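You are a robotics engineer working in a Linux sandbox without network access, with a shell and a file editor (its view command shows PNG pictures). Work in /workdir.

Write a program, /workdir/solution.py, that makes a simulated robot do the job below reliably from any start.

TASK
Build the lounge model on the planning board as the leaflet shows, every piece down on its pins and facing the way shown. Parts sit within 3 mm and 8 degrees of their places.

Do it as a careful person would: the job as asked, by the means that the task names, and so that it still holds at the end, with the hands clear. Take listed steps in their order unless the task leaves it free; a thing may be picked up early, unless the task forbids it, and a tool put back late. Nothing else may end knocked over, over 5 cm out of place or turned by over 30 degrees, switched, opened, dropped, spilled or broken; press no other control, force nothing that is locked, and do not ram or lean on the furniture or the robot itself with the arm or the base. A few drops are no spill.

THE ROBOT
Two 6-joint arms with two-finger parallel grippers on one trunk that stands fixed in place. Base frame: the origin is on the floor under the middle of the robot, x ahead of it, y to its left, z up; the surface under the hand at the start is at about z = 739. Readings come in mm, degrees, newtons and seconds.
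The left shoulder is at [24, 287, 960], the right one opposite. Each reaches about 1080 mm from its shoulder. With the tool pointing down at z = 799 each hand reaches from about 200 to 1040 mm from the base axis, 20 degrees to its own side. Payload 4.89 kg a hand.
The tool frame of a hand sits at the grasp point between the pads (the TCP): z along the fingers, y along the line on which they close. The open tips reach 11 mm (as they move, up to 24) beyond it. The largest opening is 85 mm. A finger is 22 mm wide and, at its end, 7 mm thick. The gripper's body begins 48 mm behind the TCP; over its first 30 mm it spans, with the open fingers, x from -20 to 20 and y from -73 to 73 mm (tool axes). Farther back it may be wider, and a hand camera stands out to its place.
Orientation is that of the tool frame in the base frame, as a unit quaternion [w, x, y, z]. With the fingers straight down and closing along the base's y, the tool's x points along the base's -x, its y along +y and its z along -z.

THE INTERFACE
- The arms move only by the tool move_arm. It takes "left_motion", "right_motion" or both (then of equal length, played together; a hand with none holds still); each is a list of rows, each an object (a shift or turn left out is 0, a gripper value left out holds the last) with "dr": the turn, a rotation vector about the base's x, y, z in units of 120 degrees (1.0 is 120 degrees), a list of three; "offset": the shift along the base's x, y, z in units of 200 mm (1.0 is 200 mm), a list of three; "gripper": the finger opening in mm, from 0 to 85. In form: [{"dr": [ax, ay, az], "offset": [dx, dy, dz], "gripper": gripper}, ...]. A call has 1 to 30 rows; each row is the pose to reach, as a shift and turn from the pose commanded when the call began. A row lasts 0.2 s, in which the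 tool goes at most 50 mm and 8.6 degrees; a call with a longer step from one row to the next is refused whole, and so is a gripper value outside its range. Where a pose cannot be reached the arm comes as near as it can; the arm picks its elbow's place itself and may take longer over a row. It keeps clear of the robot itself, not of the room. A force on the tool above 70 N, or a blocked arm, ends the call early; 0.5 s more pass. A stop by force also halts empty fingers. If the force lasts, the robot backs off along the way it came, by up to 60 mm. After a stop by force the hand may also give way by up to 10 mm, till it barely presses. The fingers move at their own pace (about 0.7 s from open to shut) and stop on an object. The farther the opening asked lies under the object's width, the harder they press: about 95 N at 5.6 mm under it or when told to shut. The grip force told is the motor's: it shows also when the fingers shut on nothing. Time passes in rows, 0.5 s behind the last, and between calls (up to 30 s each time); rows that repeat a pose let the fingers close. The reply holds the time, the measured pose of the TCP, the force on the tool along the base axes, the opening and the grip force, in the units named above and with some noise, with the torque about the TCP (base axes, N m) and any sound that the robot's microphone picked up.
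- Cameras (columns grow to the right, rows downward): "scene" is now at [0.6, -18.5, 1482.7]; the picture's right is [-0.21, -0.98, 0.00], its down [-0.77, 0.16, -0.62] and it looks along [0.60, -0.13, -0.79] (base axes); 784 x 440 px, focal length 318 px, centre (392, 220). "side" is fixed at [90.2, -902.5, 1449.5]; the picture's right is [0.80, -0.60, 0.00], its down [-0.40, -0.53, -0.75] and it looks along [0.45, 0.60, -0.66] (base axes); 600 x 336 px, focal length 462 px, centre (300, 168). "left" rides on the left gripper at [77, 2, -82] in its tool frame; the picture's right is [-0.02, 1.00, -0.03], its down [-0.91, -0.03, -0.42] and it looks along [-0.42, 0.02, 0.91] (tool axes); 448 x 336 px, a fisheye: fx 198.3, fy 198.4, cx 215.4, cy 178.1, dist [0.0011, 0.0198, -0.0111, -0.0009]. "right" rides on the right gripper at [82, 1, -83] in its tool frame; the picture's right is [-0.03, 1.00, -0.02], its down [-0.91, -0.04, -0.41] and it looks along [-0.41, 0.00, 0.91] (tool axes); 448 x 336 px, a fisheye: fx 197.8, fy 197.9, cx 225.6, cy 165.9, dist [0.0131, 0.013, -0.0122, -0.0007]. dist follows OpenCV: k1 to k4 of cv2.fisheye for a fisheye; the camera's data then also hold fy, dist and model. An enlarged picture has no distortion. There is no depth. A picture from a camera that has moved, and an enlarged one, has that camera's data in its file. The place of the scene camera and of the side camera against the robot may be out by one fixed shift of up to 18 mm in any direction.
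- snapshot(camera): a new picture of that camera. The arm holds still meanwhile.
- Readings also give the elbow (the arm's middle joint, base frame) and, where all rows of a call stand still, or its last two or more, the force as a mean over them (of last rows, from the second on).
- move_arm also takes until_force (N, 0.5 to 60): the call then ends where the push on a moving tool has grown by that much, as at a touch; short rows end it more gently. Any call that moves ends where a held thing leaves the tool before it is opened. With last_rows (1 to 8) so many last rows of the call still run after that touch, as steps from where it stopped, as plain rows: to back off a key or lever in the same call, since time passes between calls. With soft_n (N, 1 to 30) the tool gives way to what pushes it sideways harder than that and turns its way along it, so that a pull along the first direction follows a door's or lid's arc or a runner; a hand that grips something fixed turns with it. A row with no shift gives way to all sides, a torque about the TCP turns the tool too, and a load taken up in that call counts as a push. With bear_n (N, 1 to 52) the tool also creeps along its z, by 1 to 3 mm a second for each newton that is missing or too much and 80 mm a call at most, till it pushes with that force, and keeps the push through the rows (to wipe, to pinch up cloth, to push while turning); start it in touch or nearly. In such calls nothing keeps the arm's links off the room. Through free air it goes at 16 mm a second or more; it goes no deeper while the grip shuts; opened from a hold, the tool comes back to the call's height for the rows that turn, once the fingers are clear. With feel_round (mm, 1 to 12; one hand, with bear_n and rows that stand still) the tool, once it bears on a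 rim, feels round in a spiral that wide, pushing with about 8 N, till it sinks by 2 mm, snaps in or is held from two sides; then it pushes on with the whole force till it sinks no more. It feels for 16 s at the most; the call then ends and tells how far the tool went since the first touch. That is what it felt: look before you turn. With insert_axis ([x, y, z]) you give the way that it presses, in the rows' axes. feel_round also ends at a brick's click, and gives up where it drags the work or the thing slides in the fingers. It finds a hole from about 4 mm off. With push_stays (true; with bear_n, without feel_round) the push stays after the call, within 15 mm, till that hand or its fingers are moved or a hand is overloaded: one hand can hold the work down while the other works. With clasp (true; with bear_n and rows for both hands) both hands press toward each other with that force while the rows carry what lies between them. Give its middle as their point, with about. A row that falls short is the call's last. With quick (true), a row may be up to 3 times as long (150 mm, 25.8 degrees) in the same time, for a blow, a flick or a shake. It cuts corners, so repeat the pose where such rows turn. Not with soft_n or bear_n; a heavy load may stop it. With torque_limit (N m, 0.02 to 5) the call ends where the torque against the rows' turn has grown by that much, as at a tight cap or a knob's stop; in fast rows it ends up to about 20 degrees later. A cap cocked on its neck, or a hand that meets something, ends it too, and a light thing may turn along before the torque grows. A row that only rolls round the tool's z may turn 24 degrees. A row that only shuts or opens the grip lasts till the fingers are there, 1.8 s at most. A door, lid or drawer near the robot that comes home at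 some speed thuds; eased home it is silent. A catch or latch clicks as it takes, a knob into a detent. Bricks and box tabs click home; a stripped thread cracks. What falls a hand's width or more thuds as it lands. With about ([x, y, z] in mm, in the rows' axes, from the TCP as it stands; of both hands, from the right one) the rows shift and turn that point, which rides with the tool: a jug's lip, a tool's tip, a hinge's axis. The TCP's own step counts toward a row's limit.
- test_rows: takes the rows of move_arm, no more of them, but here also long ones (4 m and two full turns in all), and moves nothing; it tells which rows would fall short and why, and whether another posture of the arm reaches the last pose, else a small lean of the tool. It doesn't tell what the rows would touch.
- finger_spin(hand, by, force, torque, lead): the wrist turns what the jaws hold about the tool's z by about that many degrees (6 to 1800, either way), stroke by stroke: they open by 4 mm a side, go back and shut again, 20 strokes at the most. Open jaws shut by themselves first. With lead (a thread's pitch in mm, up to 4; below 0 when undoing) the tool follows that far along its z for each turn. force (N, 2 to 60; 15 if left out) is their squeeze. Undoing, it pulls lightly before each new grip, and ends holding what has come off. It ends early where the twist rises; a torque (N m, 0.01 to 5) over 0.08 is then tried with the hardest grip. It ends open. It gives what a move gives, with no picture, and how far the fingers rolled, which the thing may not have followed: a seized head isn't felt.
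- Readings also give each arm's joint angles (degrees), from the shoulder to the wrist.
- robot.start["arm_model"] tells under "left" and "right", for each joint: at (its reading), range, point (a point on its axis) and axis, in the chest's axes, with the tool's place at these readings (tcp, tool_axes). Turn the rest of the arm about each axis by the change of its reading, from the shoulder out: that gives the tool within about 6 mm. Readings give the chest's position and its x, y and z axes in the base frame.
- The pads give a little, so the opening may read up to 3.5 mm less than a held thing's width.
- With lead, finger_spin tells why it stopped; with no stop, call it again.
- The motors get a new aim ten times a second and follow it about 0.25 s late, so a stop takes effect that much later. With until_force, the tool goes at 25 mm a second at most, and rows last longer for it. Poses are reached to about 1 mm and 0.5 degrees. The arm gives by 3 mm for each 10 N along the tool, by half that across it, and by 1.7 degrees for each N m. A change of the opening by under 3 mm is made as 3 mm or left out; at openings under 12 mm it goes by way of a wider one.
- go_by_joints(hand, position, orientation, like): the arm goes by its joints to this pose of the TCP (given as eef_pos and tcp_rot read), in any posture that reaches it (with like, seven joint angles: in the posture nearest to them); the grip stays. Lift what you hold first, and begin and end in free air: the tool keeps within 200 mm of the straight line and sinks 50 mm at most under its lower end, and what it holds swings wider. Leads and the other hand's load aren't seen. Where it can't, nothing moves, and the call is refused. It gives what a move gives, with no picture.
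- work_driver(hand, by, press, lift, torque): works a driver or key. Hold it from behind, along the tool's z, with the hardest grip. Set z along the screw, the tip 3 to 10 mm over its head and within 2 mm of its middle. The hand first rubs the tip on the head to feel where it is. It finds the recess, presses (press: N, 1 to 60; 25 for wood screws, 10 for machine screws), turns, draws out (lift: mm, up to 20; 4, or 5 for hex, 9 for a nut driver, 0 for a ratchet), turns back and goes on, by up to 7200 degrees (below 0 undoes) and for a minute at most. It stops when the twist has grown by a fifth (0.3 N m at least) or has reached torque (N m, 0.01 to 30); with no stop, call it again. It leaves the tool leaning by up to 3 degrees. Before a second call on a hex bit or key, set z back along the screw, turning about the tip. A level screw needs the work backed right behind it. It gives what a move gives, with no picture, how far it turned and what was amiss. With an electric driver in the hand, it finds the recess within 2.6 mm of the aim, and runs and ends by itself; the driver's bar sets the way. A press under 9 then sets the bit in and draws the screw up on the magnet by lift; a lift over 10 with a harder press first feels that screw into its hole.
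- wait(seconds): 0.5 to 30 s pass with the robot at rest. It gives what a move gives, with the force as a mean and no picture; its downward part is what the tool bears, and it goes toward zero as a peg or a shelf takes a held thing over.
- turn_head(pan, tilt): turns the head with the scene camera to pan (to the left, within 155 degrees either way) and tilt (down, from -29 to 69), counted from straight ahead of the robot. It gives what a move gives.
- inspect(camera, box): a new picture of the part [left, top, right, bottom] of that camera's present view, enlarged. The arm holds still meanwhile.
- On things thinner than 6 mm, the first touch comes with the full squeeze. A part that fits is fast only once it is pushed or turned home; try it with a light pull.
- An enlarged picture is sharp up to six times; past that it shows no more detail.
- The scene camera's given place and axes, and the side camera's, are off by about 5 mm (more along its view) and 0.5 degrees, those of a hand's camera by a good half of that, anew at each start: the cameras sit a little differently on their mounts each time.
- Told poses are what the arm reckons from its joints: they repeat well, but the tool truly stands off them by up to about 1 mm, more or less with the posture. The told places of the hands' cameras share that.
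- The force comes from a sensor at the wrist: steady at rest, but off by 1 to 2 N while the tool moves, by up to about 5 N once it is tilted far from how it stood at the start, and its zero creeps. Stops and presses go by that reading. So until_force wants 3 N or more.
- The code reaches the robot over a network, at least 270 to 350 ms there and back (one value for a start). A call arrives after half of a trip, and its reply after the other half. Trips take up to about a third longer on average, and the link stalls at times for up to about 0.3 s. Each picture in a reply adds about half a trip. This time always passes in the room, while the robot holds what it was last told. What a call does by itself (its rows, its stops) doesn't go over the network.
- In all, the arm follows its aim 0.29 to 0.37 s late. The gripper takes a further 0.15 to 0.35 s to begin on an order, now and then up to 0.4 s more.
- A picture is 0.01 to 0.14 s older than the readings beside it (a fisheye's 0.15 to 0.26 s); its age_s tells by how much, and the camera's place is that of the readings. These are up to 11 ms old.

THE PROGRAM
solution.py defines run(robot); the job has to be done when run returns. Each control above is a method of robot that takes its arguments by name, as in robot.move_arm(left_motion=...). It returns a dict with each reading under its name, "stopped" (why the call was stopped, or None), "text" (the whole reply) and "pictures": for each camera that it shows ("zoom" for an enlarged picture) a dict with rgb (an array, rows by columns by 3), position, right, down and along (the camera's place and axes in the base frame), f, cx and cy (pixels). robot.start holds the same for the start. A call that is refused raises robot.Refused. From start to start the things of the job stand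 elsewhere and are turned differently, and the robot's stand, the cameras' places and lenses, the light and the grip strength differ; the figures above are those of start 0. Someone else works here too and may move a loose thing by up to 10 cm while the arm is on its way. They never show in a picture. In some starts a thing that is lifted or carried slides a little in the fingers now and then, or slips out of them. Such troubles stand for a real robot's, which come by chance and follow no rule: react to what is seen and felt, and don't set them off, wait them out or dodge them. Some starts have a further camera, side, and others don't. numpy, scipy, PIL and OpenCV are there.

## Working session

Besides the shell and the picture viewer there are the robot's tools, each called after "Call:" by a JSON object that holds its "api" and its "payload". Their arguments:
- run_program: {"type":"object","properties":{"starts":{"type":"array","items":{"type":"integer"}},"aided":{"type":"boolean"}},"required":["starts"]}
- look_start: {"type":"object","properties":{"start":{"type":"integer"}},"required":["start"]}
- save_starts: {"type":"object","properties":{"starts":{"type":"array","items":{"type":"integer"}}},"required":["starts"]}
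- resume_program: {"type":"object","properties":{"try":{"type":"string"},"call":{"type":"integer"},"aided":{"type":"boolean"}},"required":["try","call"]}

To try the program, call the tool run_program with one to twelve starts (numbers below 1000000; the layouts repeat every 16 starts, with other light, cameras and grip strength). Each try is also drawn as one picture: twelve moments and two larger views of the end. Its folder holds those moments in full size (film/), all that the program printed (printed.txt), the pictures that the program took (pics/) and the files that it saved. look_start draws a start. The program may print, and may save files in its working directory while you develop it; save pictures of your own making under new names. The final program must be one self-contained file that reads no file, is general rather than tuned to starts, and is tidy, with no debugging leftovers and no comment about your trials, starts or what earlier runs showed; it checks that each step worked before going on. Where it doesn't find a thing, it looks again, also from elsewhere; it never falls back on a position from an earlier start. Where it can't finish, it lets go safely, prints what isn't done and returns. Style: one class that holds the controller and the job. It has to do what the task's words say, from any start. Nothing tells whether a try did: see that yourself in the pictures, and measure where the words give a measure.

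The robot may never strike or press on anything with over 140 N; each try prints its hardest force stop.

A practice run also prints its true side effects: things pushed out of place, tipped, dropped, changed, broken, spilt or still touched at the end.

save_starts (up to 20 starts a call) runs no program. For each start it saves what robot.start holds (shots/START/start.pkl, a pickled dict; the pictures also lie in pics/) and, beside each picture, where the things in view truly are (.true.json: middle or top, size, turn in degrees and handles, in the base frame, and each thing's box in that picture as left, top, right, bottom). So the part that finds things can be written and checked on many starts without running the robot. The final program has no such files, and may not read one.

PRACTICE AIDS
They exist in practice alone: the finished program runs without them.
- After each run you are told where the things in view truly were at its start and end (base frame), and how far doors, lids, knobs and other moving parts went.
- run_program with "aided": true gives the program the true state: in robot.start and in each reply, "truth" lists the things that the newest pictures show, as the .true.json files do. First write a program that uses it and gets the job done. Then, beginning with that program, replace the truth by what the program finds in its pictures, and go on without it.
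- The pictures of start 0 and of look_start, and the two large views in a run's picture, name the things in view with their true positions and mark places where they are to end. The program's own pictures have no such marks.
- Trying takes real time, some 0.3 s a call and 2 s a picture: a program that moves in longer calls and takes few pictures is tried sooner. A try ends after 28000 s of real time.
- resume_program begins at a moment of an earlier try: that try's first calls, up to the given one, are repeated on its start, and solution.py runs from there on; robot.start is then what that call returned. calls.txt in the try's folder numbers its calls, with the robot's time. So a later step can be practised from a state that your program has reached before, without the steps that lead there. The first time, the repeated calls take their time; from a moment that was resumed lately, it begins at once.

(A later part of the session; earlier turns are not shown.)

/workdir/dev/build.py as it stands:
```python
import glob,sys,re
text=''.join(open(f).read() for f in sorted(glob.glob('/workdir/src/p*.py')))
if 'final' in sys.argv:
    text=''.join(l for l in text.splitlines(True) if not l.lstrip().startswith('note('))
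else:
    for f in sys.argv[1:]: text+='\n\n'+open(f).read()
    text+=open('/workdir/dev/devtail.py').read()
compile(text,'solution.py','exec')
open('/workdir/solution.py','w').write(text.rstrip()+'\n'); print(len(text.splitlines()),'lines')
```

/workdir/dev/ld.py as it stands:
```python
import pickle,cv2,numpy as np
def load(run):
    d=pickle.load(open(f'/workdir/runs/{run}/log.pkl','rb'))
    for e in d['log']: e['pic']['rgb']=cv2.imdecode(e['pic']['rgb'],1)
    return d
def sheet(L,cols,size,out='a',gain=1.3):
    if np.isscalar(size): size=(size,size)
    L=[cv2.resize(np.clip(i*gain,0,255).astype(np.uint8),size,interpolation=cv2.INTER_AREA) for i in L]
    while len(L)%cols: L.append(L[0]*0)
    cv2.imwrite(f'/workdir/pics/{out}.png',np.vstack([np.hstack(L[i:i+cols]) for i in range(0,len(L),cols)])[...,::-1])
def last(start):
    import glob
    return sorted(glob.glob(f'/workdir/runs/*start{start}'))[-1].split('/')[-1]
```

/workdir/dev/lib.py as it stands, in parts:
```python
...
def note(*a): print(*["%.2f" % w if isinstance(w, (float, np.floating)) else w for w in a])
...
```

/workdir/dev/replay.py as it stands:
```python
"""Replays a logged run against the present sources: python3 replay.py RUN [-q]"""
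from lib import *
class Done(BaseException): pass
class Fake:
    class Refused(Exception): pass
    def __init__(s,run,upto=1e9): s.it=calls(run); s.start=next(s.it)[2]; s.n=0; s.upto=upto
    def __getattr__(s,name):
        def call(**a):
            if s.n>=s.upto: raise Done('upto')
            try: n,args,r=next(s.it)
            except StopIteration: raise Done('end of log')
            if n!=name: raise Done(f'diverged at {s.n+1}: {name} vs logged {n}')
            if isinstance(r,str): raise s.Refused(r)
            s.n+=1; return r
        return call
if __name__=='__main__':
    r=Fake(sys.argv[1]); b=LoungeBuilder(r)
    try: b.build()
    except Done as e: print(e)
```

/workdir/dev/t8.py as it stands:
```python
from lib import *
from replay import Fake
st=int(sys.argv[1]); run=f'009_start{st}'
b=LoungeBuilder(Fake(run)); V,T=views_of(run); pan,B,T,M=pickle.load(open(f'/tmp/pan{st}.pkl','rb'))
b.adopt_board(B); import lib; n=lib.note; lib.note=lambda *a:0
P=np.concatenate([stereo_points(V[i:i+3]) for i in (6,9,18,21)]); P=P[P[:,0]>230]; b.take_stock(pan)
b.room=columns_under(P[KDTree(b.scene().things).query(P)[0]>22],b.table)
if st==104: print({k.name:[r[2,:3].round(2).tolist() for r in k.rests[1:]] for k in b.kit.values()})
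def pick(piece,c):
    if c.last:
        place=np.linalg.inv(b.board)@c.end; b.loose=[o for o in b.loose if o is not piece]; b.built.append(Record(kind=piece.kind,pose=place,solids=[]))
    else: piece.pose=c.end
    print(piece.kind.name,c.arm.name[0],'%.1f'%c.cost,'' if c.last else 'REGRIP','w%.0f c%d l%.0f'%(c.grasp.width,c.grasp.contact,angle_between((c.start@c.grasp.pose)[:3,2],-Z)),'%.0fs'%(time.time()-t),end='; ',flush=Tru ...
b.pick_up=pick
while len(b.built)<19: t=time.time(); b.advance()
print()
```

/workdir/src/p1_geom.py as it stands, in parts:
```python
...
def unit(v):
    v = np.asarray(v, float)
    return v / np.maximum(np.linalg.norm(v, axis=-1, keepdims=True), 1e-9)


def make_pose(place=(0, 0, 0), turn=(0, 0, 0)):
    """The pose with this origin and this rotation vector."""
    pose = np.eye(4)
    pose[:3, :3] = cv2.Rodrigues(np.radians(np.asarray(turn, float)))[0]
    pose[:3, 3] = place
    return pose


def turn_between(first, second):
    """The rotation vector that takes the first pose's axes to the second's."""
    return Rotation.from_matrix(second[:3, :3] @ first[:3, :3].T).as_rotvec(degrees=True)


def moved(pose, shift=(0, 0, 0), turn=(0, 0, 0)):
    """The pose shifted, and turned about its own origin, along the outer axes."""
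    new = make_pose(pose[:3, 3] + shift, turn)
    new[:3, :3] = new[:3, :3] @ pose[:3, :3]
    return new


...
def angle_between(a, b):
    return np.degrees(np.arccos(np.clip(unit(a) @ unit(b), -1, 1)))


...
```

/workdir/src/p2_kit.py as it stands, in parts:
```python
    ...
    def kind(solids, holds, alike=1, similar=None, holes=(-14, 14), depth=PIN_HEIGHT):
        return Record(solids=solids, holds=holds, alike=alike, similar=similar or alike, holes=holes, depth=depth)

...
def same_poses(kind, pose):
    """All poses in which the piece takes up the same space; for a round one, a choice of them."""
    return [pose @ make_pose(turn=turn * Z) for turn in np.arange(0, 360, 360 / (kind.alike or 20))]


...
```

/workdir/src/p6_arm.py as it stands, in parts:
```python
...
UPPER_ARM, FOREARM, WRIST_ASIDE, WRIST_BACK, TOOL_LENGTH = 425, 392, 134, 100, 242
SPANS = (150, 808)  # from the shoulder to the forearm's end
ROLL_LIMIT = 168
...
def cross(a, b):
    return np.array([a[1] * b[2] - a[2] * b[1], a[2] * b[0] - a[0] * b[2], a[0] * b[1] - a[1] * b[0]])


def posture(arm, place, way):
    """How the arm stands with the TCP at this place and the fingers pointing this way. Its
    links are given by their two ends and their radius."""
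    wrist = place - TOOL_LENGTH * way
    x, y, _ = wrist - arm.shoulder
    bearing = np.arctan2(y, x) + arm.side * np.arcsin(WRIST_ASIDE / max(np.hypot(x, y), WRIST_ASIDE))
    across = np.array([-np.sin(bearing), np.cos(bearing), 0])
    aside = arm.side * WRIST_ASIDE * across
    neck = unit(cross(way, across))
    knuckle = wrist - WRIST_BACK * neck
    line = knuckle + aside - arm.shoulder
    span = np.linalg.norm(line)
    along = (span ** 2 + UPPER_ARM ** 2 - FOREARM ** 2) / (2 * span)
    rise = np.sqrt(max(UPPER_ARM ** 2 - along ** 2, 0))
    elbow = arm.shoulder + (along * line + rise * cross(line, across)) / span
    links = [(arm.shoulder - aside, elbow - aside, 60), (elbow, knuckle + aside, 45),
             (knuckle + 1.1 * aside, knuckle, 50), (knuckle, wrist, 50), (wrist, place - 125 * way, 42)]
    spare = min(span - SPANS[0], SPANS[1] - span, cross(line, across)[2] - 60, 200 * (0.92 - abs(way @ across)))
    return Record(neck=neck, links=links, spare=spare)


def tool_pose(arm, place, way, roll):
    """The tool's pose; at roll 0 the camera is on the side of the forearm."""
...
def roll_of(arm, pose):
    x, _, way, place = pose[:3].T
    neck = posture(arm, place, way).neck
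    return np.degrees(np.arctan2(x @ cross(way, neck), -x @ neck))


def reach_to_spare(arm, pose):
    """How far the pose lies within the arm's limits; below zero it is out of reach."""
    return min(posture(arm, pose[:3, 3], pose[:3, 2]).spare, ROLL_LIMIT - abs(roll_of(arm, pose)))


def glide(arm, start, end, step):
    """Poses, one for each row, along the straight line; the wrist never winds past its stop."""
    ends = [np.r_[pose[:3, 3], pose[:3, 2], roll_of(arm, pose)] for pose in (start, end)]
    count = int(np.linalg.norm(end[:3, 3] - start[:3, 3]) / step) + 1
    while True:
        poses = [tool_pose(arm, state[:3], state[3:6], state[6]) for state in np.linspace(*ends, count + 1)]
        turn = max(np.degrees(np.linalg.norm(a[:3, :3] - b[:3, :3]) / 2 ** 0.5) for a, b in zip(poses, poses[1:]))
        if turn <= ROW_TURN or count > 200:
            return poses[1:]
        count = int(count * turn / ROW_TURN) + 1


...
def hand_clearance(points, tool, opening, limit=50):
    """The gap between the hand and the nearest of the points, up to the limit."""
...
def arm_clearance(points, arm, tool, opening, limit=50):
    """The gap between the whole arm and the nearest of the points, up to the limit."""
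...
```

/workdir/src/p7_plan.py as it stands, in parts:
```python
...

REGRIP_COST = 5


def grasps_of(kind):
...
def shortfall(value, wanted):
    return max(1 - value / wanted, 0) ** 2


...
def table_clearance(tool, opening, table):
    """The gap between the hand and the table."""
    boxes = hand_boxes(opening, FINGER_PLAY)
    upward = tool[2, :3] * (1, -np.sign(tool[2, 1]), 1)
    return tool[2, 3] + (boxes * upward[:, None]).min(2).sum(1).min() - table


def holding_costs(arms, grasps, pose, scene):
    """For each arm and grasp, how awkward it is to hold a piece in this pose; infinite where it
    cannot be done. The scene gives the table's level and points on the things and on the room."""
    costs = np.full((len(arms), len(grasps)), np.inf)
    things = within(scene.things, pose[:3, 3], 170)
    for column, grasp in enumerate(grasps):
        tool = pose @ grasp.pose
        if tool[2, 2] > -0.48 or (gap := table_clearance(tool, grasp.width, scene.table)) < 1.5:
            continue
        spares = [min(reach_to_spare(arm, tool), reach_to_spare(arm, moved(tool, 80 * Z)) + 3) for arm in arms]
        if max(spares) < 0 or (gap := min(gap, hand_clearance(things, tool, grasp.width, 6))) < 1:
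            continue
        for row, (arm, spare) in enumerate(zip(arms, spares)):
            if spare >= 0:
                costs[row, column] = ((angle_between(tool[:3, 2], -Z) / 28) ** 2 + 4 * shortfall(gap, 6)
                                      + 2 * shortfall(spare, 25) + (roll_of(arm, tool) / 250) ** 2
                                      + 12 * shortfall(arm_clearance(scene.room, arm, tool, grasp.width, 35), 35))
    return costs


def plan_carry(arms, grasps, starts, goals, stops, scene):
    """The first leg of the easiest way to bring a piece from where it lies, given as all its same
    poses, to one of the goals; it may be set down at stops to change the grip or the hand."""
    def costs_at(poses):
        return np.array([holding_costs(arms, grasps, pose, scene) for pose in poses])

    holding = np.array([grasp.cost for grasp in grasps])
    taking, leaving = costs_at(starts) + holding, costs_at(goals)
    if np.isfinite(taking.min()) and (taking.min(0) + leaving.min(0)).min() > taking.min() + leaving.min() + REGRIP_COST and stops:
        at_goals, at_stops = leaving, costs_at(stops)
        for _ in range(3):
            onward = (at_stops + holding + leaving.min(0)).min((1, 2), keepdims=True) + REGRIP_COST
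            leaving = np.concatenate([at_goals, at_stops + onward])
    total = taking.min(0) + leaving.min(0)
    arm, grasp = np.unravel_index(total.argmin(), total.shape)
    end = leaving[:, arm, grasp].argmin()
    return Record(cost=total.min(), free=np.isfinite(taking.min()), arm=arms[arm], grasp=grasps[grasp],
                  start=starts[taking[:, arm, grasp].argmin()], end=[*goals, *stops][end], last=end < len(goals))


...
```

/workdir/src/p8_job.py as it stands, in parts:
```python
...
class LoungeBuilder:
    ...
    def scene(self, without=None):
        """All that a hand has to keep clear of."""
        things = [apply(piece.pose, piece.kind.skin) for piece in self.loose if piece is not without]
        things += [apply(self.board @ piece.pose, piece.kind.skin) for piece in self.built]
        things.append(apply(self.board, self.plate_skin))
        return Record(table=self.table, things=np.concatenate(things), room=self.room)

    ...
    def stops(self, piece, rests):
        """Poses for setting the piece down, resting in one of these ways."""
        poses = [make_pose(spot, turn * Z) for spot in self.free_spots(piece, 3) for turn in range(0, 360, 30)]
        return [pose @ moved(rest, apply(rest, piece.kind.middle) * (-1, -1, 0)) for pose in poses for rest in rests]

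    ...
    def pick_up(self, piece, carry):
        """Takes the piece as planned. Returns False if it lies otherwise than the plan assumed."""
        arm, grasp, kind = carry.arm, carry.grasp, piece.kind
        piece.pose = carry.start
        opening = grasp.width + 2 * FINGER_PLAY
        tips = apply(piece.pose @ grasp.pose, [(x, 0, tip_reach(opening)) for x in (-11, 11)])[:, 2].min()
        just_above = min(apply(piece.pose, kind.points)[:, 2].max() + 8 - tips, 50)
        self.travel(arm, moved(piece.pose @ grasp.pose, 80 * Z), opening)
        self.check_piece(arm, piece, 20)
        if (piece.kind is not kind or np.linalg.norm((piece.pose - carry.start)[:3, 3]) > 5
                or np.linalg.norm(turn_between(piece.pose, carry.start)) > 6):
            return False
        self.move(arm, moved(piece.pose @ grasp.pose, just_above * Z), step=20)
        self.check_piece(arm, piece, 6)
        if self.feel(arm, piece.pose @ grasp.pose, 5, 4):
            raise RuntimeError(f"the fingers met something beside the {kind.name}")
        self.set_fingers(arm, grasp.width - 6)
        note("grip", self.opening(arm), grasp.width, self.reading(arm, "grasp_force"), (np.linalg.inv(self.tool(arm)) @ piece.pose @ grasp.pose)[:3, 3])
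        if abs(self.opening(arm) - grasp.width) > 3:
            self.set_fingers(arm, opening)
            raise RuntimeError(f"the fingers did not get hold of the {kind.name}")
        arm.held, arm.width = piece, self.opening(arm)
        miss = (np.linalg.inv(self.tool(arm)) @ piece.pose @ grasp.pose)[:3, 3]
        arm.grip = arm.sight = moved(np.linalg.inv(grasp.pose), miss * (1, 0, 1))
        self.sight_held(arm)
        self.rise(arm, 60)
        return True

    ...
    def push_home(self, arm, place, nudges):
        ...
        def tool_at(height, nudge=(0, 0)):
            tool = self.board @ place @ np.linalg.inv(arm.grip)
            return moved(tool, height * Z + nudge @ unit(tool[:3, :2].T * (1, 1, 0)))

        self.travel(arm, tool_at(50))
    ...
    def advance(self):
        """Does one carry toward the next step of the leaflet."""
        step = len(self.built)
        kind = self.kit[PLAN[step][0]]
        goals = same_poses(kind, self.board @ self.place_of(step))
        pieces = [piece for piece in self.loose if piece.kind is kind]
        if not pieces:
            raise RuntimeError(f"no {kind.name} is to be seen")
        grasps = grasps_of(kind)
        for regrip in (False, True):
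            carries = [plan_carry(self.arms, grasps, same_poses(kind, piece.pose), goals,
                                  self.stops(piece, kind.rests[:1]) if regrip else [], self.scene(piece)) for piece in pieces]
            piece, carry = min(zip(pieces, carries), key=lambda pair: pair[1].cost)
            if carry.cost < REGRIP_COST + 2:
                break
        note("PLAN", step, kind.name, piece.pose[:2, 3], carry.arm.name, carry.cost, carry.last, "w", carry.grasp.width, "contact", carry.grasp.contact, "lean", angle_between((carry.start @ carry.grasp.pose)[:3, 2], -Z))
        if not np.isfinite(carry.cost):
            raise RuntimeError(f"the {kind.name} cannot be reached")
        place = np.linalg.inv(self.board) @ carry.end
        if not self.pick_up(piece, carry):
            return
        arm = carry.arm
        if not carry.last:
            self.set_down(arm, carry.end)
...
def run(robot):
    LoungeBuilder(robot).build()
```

```bash
cd /workdir && python3 - <<'EOF'
p='src/p6_arm.py'; s=open(p).read()
s=s.replace("SPANS = (150, 808)","SPANS = (150, 810)")
s=s.replace('''    spare = min(span - SPANS[0], SPANS[1] - span, cross(line, across)[2] - 60, 200 * (0.92 - abs(way @ across)))
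    return Record(neck=neck, links=links, spare=spare)''','''    spare = min(span - SPANS[0], SPANS[1] + 2 - span, cross(line, across)[2] - 60, 200 * (0.92 - abs(way @ across)))
    return Record(neck=neck, across=across, links=links, span=span, spare=spare)''')
s=s.replace('''def glide(''','''def canted(arm, tool, pivot=None):
    """The tool's pose, tipped outward about the pivot or the TCP if the arm is too short for it."""
    about = make_pose(tool[:3, 3] if pivot is None else pivot)
    for _ in range(8):
        stand = posture(arm, tool[:3, 3], tool[:3, 2])
        if stand.span < SPANS[1] + 0.5:
            break
        angle = min(np.degrees((stand.span - SPANS[1]) / TOOL_LENGTH), 3)
        tool = moved(about, turn=-angle * stand.across) @ np.linalg.inv(about) @ tool
    return tool


def glide(''')
s=s.replace('''poses = [tool_pose(arm, state[:3], state[3:6], state[6]) for state in np.linspace(*ends, count + 1)]''','''poses = [canted(arm, tool_pose(arm, state[:3], state[3:6], state[6]))
                 for state in np.linspace(*ends, count + 1)]''')
open(p,'w').write(s)
p='src/p7_plan.py'; s=open(p).read()
a=s.index("    for column, grasp in enumerate(grasps):"); b=s.index("def plan_carry")
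s=s[:a]+'''    for column, grasp in enumerate(grasps):
        tool = pose @ grasp.pose
        if tool[2, 2] > -0.48 or (gap := table_clearance(tool, grasp.width, scene.table)) < 1.5:
            continue
        if (gap := min(gap, hand_clearance(things, tool, grasp.width, 6))) < 1:
            continue
        for row, arm in enumerate(arms):
            reaching = canted(arm, tool)
            cant, spare = angle_between(tool[:3, 2], reaching[:3, 2]), reach_to_spare(arm, reaching)
            if spare >= 0 and cant < MOST_CANT:
                costs[row, column] = ((angle_between(tool[:3, 2], -Z) / 28) ** 2 + (cant / 2) ** 2
                                      + 4 * shortfall(gap - cant / 3, 6) + shortfall(spare, 25)
                                      + (roll_of(arm, tool) / 250) ** 2
                                      + 12 * shortfall(arm_clearance(scene.room, arm, reaching, grasp.width, 35), 35))
    return costs


'''+s[b:]
s=s.replace("REGRIP_COST = 5\n","REGRIP_COST = 5\nMOST_CANT = 10\n")
s=s.replace('''    if np.isfinite(taking.min()) and (taking.min(0) + leaving.min(0)).min() > taking.min() + leaving.min() + REGRIP_COST and stops:
''','''    least = taking.min() + leaving.min()
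    if stops and (taking.min(0) + leaving.min(0)).min() > least + REGRIP_COST:
''').replace("free=np.isfinite(taking.min()),","least=least,")
open(p,'w').write(s)
p='src/p8_job.py'; s=open(p).read()
a=s.index("        for regrip in (False, True):"); b=s.index('        note("PLAN"')
s=s[:a]+'''
        def plan(piece, stops):
            return piece, plan_carry(self.arms, grasps, same_poses(kind, piece.pose), goals, stops, self.scene(piece))

        piece, carry = min((plan(piece, []) for piece in pieces), key=lambda pair: min(pair[1].cost, pair[1].least + REGRIP_COST))
        if carry.cost > carry.least + REGRIP_COST:
            piece, carry = plan(piece, self.stops(piece, kind.rests[:1]))
'''+s[b:]
s=s.replace('''        miss = (np.linalg.inv(self.tool(arm)) @ piece.pose @ grasp.pose)[:3, 3]
        arm.grip = arm.sight = moved(np.linalg.inv(grasp.pose), miss * (1, 0, 1))
''','''        miss = np.linalg.inv(self.tool(arm)) @ piece.pose @ grasp.pose
        squared = make_pose(miss[:3, 3] * (1, 0, 1), turn_between(np.eye(4), miss) * Y)
        arm.grip = arm.sight = squared @ np.linalg.inv(grasp.pose)
''')
s=s.replace('''            tool = self.board @ place @ np.linalg.inv(arm.grip)
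            return moved(tool, height * Z + nudge @ unit(tool[:3, :2].T * (1, 1, 0)))
''','''            axes = (self.board @ place @ np.linalg.inv(arm.grip))[:3, :2].T
            pose = moved(self.board @ place, height * Z + nudge @ unit(axes * (1, 1, 0)))
            return canted(arm, pose @ np.linalg.inv(arm.grip), pose[:3, 3])
''')
open(p,'w').write(s)
EOF
cd dev; sed -i '/^if st==104/d' t8.py; sed -i "s/^    print(piece.kind.name,c.arm/    if c.cost>4: print(piece.kind.name,c.arm/; s/'%.0fs'%(time.time()-t),end/'cant %.1f %.1f'%tuple(angle_between((q@c.grasp.pose)[:3,2],canted(c.arm,q@c.grasp.pose)[:3,2]) for q in (c.start,c.end)),end/" t8.py
export OMP_NUM_THREADS=1 OPENBLAS_NUM_THREADS=1; (timeout 550 python3 t8.py 104 > /tmp/o1 2>&1 & timeout 550 python3 t8.py 110 > /tmp/o2 2>&1; wait); cat /tmp/o1 /tmp/o2; cd ..; python3 dev/build.py
```

```text
armrest r 4.2  w15 c128 l15 cant 0.0 0.0; backrest r 8.7 REGRIP w15 c321 l15 cant 0.0 0.0; backrest l 10.4  w15 c299 l30 cant 0.0 0.8; backrest r 13.1 REGRIP w47 c219 l15 cant 0.0 0.0; backrest r 23.4 REGRIP w47 c135 l45 cant 6.1 0.0; sideboard r 5.6  w25 c350 l30 cant 0.0 1.1; 

1524 lines
```

```bash
cd /workdir
git init -q . 2>/dev/null; printf 'runs\nshots\npics\nstart0\n__pycache__\n*.pkl\n' > .gitignore; git add -A >/dev/null 2>&1; git -c user.name=a -c user.email=a@b commit -qm "first full"
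```

```text
bash: git: command not found
```

Call:
{"api": "run_program", "payload": {"starts": [128,129,133,136]}}

```text
start 128: the program ran to its end; ended at 1625 s after 626 calls; force stops 0; side effects: none; picture: runs/010_start128/film.png
truly, at the start (base frame, mm): planning board middle [565.0, -112.0, 756.0], turned 173.0 degrees; model seat middle [483.0, 132.0, 755.0], turned 134.0 degrees; model backrest middle [736.0, -537.0, 752.0], turned 123.0 degrees; model seat middle [573.0, 325.0, 755.0], turned 131.0 degrees; model corner backrest middle [663.0, -600.0, 752.0], turned 149.0 degrees; model backrest middle [578.0, -322.0, 752.0], turned 92.0 degrees; model seat middle [917.0, 184.0, 755.0], turned 75.0 degrees; model backrest middle [546.0, -386.0, 752.0], turned 133.0 degrees; model table top middle [395.0, 348.0, 744.0], turned 30.0 degrees; model seat middle [698.0, 267.0, 755.0], turned -93.0 degrees; model backrest middle [867.0, -402.0, 752.0], turned 33.0 degrees; model corner seat middle [697.0, 117.0, 755.0], turned 141.0 degrees; model lamp stand middle [571.0, -534.0, 778.0], turned -76.0 degrees; model armrest middle [765.0, -605.0, 758.0], turned -2.0 degrees; model armrest middle [612.0, -420.0, 758.0], turned 1.0 degrees; model table frame middle [580.0, 143.0, 754.0], turned -145.0 degrees
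truly, at the end (base frame, mm): planning board middle [564.0, -112.0, 756.0], turned 173.0 degrees; model seat middle [627.0, -199.0, 774.0], turned 173.0 degrees; model backrest middle [575.0, -210.0, 796.0], turned 173.0 degrees; model seat middle [684.0, -155.0, 774.0], turned -97.0 degrees; model corner backrest middle [678.0, -206.0, 796.0], turned 174.0 degrees; model backrest middle [701.0, -157.0, 796.0], turned -97.0 degrees; model seat middle [689.0, -104.0, 774.0], turned -97.0 degrees; model backrest middle [625.0, -216.0, 796.0], turned 173.0 degrees; model table top middle [599.0, -108.0, 787.0], turned -7.0 degrees; model seat middle [577.0, -193.0, 774.0], turned 173.0 degrees; model backrest middle [707.0, -107.0, 796.0], turned 83.0 degrees; model corner seat middle [678.0, -205.0, 774.0], turned 174.0 degrees; model lamp stand middle [571.0, -534.0, 778.0], turned -76.0 degrees; model armrest middle [693.0, -70.0, 778.0], turned -7.0 degrees; model armrest middle [542.0, -189.0, 778.0], turned -97.0 degrees; model table frame middle [599.0, -108.0, 773.0], turned 173.0 degrees
Step 5: the seat slipped out of the fingers; looking again.
Step 8: the corner backrest slipped out of the fingers; looking again.
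built 17
real 1697 cpu 609 calls 626

start 129: the program ran to its end; ended at 989 s after 426 calls; force stops 0; side effects: none; picture: runs/010_start129/film.png
truly, at the start (base frame, mm): planning board middle [716.0, 120.0, 753.0], turned -89.0 degrees; model seat middle [747.0, -265.0, 752.0], turned 96.0 degrees; model backrest middle [835.0, -314.0, 749.0], turned -151.0 degrees; model seat middle [676.0, 379.0, 752.0], turned 114.0 degrees; model corner backrest middle [743.0, 574.0, 749.0], turned 171.0 degrees; model backrest middle [846.0, -130.0, 749.0], turned 12.0 degrees; model seat middle [484.0, 43.0, 752.0], turned -29.0 degrees; model backrest middle [856.0, -187.0, 749.0], turned 77.0 degrees; model table top middle [571.0, 580.0, 741.0], turned -117.0 degrees; model seat middle [588.0, 427.0, 752.0], turned 83.0 degrees; model backrest middle [509.0, 222.0, 749.0], turned 103.0 degrees; model corner seat middle [753.0, 429.0, 752.0], turned -135.0 degrees; model lamp stand middle [462.0, -41.0, 776.0], turned -100.0 degrees; model armrest middle [678.0, -224.0, 755.0], turned 88.0 degrees; model armrest middle [555.0, -210.0, 755.0], turned -81.0 degrees; model table frame middle [543.0, 332.0, 751.0], turned 22.0 degrees
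truly, at the end (base frame, mm): planning board middle [716.0, 120.0, 753.0], turned -89.0 degrees; model seat middle [743.0, 248.0, 772.0], turned 0.0 degrees; model backrest middle [690.0, 264.0, 794.0], turned 1.0 degrees; model seat middle [691.0, 247.0, 772.0], turned 1.0 degrees; model corner backrest middle [796.0, 248.0, 794.0], turned -89.0 degrees; model backrest middle [815.0, 143.0, 794.0], turned 91.0 degrees; model seat middle [796.0, 196.0, 772.0], turned -89.0 degrees; model backrest middle [743.0, 265.0, 794.0], turned 1.0 degrees; model table top middle [707.0, 155.0, 785.0], turned -89.0 degrees; model seat middle [797.0, 144.0, 772.0], turned -90.0 degrees; model backrest middle [814.0, 196.0, 794.0], turned 91.0 degrees; model corner seat middle [795.0, 248.0, 772.0], turned -89.0 degrees; model lamp stand middle [611.0, 246.0, 796.0], turned -83.0 degrees; model armrest middle [655.0, 247.0, 776.0], turned 91.0 degrees; model armrest middle [797.0, 109.0, 776.0], turned 1.0 degrees; model table frame middle [707.0, 155.0, 771.0], turned 91.0 degrees
Step 2: the seat is not where it was; looking again.
built 19
real 887 cpu 166 calls 426

start 133: the program ran to its end; ended at 1220 s after 559 calls; force stops 0; side effects: none; picture: runs/010_start133/film.png
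truly, at the start (base frame, mm): planning board middle [639.0, -145.0, 753.0], turned -91.0 degrees; model seat middle [488.0, 207.0, 751.0], turned -150.0 degrees; model backrest middle [412.0, -125.0, 748.0], turned -76.0 degrees; model seat middle [650.0, 190.0, 751.0], turned 24.0 degrees; model corner backrest middle [401.0, -303.0, 748.0], turned 116.0 degrees; model backrest middle [920.0, -390.0, 748.0], turned -14.0 degrees; model seat middle [819.0, 200.0, 751.0], turned 102.0 degrees; model backrest middle [533.0, -510.0, 748.0], turned -65.0 degrees; model table top middle [672.0, 394.0, 740.0], turned -123.0 degrees; model seat middle [412.0, 97.0, 751.0], turned -25.0 degrees; model backrest middle [798.0, -171.0, 748.0], turned -93.0 degrees; model corner seat middle [721.0, 62.0, 751.0], turned 89.0 degrees; model lamp stand middle [492.0, -373.0, 777.0], turned 145.0 degrees; model armrest middle [679.0, -623.0, 755.0], turned 131.0 degrees; model armrest middle [709.0, -478.0, 755.0], turned -49.0 degrees; model table frame middle [470.0, 329.0, 750.0], turned -89.0 degrees
truly, at the end (base frame, mm): planning board middle [639.0, -145.0, 753.0], turned -91.0 degrees; model seat middle [672.0, -12.0, 773.0], turned -1.0 degrees; model backrest middle [745.0, -69.0, 796.0], turned -91.0 degrees; model seat middle [725.0, -123.0, 773.0], turned -91.0 degrees; model corner backrest middle [727.0, -14.0, 796.0], turned -91.0 degrees; model backrest middle [672.0, 6.0, 796.0], turned -1.0 degrees; model seat middle [617.0, -11.0, 773.0], turned -1.0 degrees; model backrest middle [744.0, -124.0, 796.0], turned 89.0 degrees; model table top middle [631.0, -108.0, 786.0], turned -91.0 degrees; model seat middle [726.0, -68.0, 773.0], turned -91.0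 degrees; model backrest middle [617.0, 7.0, 796.0], turned -1.0 degrees; model corner seat middle [727.0, -13.0, 773.0], turned -91.0 degrees; model lamp stand middle [533.0, -10.0, 798.0], turned -169.0 degrees; model armrest middle [724.0, -160.0, 777.0], turned 179.0 degrees; model armrest middle [580.0, -11.0, 777.0], turned 89.0 degrees; model table frame middle [631.0, -108.0, 772.0], turned -91.0 degrees
Step 10: the backrest is not where it was; looking again.
built 19
real 1081 cpu 165 calls 559

start 136: the program ran to its end; ended at 931 s after 420 calls; force stops 0; side effects: none; picture: runs/010_start136/film.png
truly, at the start (base frame, mm): planning board middle [854.0, -41.0, 760.0], turned -83.0 degrees; model seat middle [861.0, 393.0, 759.0], turned -92.0 degrees; model backrest middle [972.0, -234.0, 756.0], turned 51.0 degrees; model seat middle [1041.0, -291.0, 759.0], turned 24.0 degrees; model corner backrest middle [720.0, 230.0, 756.0], turned 167.0 degrees; model backrest middle [891.0, 285.0, 756.0], turned -76.0 degrees; model seat middle [668.0, 146.0, 759.0], turned 13.0 degrees; model backrest middle [650.0, -146.0, 756.0], turned -109.0 degrees; model table top middle [620.0, 377.0, 749.0], turned 83.0 degrees; model seat middle [1010.0, 350.0, 759.0], turned 168.0 degrees; model backrest middle [1039.0, -366.0, 756.0], turned -155.0 degrees; model corner seat middle [581.0, -31.0, 759.0], turned -6.0 degrees; model lamp stand middle [793.0, -323.0, 782.0], turned 141.0 degrees; model armrest middle [826.0, -281.0, 762.0], turned -175.0 degrees; model armrest middle [721.0, -355.0, 762.0], turned -88.0 degrees; model table frame middle [573.0, 58.0, 758.0], turned 9.0 degrees
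truly, at the end (base frame, mm): planning board middle [854.0, -41.0, 760.0], turned -83.0 degrees; model seat middle [928.0, -10.0, 778.0], turned -83.0 degrees; model backrest middle [865.0, 99.0, 800.0], turned 7.0 degrees; model seat middle [867.0, 82.0, 778.0], turned 7.0 degrees; model corner backrest middle [917.0, 89.0, 800.0], turned -83.0 degrees; model backrest middle [945.0, -8.0, 800.0], turned -83.0 degrees; model seat middle [923.0, 39.0, 778.0], turned -83.0 degrees; model backrest middle [939.0, 41.0, 800.0], turned -83.0 degrees; model table top middle [842.0, -9.0, 790.0], turned 97.0 degrees; model seat middle [817.0, 77.0, 778.0], turned 8.0 degrees; model backrest middle [815.0, 94.0, 800.0], turned -174.0 degrees; model corner seat middle [917.0, 88.0, 778.0], turned -84.0 degrees; model lamp stand middle [742.0, 68.0, 801.0], turned 164.0 degrees; model armrest middle [785.0, 73.0, 782.0], turned -83.0 degrees; model armrest middle [932.0, -43.0, 782.0], turned 7.0 degrees; model table frame middle [842.0, -8.0, 777.0], turned 97.0 degrees
built 19
real 815 cpu 121 calls 420
```

```bash
cd /workdir && mkdir -p bak && cp -r src bak/src_010
cat > dev/ends.py <<'EOF'
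from ld import *
import sys,glob
S=[]
for r in sorted(glob.glob(f'/workdir/runs/{sys.argv[1]}_start*')):
    f=sorted(glob.glob(r+'/pics/*_zoom.png'),key=lambda f:int(f.split('/')[-1].split('_')[0]))[-1]; im=cv2.imread(f)[...,::-1]
    im=im[:,im.shape[1]//2-min(300,im.shape[1]//2):im.shape[1]//2+300].copy(); cv2.putText(im,r.split('start')[-1],(5,35),0,1.2,(255,255,0),2); S.append(im)
sheet(S,min(len(S),3) if len(S)!=4 else 2,(510,374),gain=1.15)
EOF
cd dev; python3 ends.py 010; cd ..; tail -32 runs/010_start128/notes.txt | grep -v route | cut -c1-170; for s in 128 129 133 136; do echo $s; grep -h " board \[.*\[" runs/010_start$s/notes.txt | cut -c1-150; grep pushed runs/010_start$s/notes.txt | awk '{printf "%s ", $5}'; echo; done
```

```text
604 look lamp stand [ 0.23 -0.05] -7.29 0.86 0.96 [0.79]
604 PLAN 17 lamp stand [ 570.31 -534.03] right 0.12 True w 5.95 contact 192 lean 0.00
606 look lamp stand [0.2  0.15] -8.96 0.86 0.96 [0.79]
606 PLAN 17 lamp stand [ 570.51 -533.88] right 0.12 True w 5.95 contact 192 lean 0.00
608 look lamp stand [-0.27 -0.04] -8.10 0.85 0.95 [0.79]
608 PLAN 17 lamp stand [ 570.24 -533.92] right 0.12 True w 5.95 contact 192 lean 0.00
610 look lamp stand [ 0.15 -0.23] -7.08 0.86 0.98 [0.79]
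610 PLAN 17 lamp stand [ 570.4  -534.15] right 0.12 True w 5.95 contact 192 lean 0.00
612 look lamp stand [-0.26  0.22] -9.90 0.86 0.97 [0.78]
612 PLAN 17 lamp stand [ 570.13 -533.93] right 0.12 True w 5.95 contact 192 lean 0.00
614 look lamp stand [0.09 0.18] -9.63 0.86 0.97 [0.78]
614 PLAN 17 lamp stand [ 570.22 -533.76] right 0.12 True w 5.95 contact 192 lean 0.00
616 look lamp stand [ 0.03 -0.09] -8.46 0.86 0.98 [0.79]
616 PLAN 17 lamp stand [ 570.25 -533.85] right 0.12 True w 5.95 contact 192 lean 0.00
618 look lamp stand [ 0.05 -0.06] -9.31 0.86 0.98 [0.79]
618 PLAN 17 lamp stand [ 570.29 -533.91] right 0.12 True w 5.95 contact 192 lean 0.00
620 look lamp stand [-0.16  0.14] -11.18 0.86 0.96 [0.79]
620 PLAN 17 lamp stand [ 570.13 -533.77] right 0.12 True w 5.95 contact 192 lean 0.00
622 look lamp stand [-0.12 -0.26] -8.17 0.85 0.96 [0.77]
622 PLAN 17 lamp stand [ 570.   -534.03] right 0.12 True w 5.95 contact 192 lean 0.00
624 look lamp stand [0.09 0.11] -9.21 0.86 0.97 [0.79]
128
75 board [ 563.91 -111.44  759.55] 173.32 739.72 336.98 [0.98 1.   1.   1.   1.   0.83 1.   1.   0.9  1.   1.   1.   1.  ]
-0.12 0.18 -0.12 -0.32 -0.22 3.58 ] ] 3.18 -1.6] ] ] 1.88 3.78 ] ] 3.48 -1.6] ] ] -0.02 -0.30 3.10 ] ] 7.10 -1.6] ] ] -0.20 -0.40 -0.20 -0.20 -0.22 -0.22 0.08 -0.12 9.38 ] 
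129
75 board [715.69 119.52 756.54] -89.29 736.27 344.71 [0.9  1.   1.   1.   0.92 0.91 0.99 1.   1.   1.   1.   0.84 1.  ]
0.02 0.02 0.22 -0.18 0.12 0.12 0.12 -0.02 0.18 0.18 -0.12 -0.02 0.02 0.21 0.22 0.42 0.22 -0.18 0.21 
133
75 board [ 639.1  -145.59  756.61] -91.13 735.22 363.60 [0.9  0.99 1.   1.   1.   0.97 1.   1.   1.   1.   0.94 0.97 1.  ]
0.21 6.91 ] ] 12.11 -1.6] ] ] -0.19 -0.09 0.11 7.01 ] ] 13.81 -1.6] ] ] -0.29 0.21 0.11 3.48 ] ] 3.18 -1.6] ] ] -0.22 -0.22 0.28 -0.02 0.18 -0.29 -0.29 0.01 0.11 0.21 0.31 -1.87 
136
75 board [853.53 -40.39 763.66] -83.22 744.27 329.75 [0.89 1.   0.99 1.   1.   0.97 1.   1.   1.   1.   1.   1.   1.  ]
0.10 0.30 0.00 -0.10 -0.10 0.00 -0.19 -0.24 0.05 0.20 -0.24 -0.44 0.20 5.70 -0.20 0.10 6.62 ] -0.20 -0.20 -0.01 
```

View /workdir/pics/a.png

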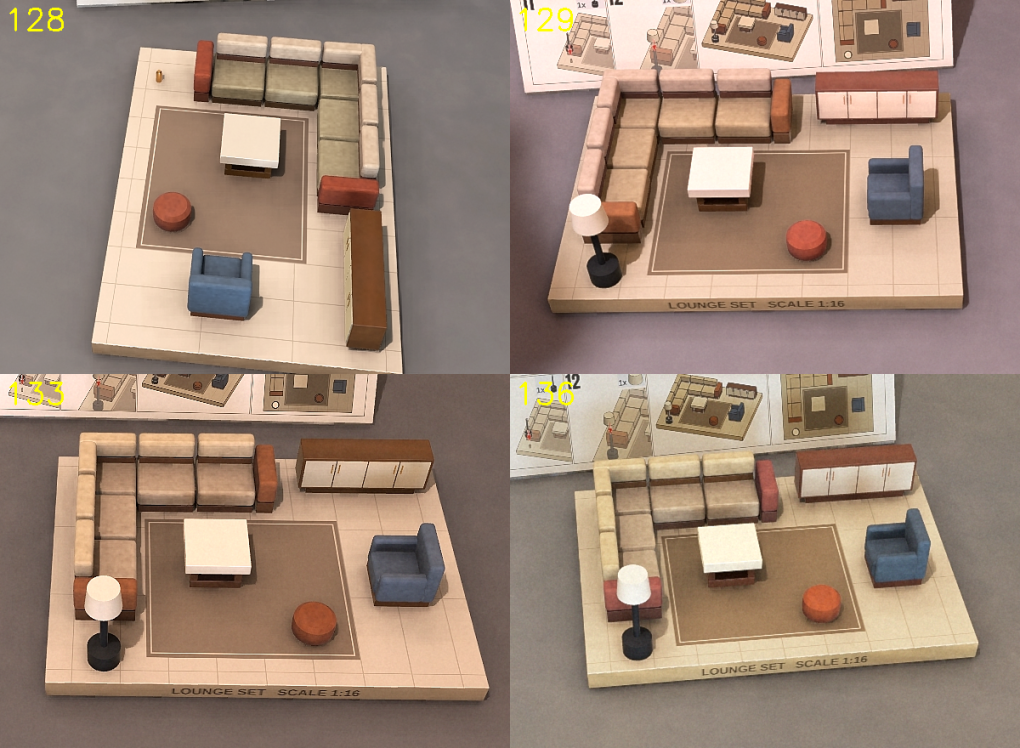

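```bash
cd /workdir && wc -l src/*.py dev/*.py
```

```text
   195 src/p1_geom.py
   147 src/p2_kit.py
   141 src/p3_edges.py
   148 src/p4_board.py
   137 src/p5_search.py
   145 src/p6_arm.py
   116 src/p7_plan.py
   441 src/p8_job.py
    84 dev/base.py
     9 dev/build.py
    35 dev/cal0.py
    54 dev/devtail.py
     7 dev/ends.py
    13 dev/ld.py
    35 dev/lib.py
    30 dev/probe9.py
    19 dev/replay.py
    59 dev/shape.py
    11 dev/t1.py
    15 dev/t2.py
    23 dev/t3.py
    14 dev/t4.py
     8 dev/t5.py
    16 dev/t6.py
    28 dev/t7.py
    15 dev/t8.py
  1945 total
```

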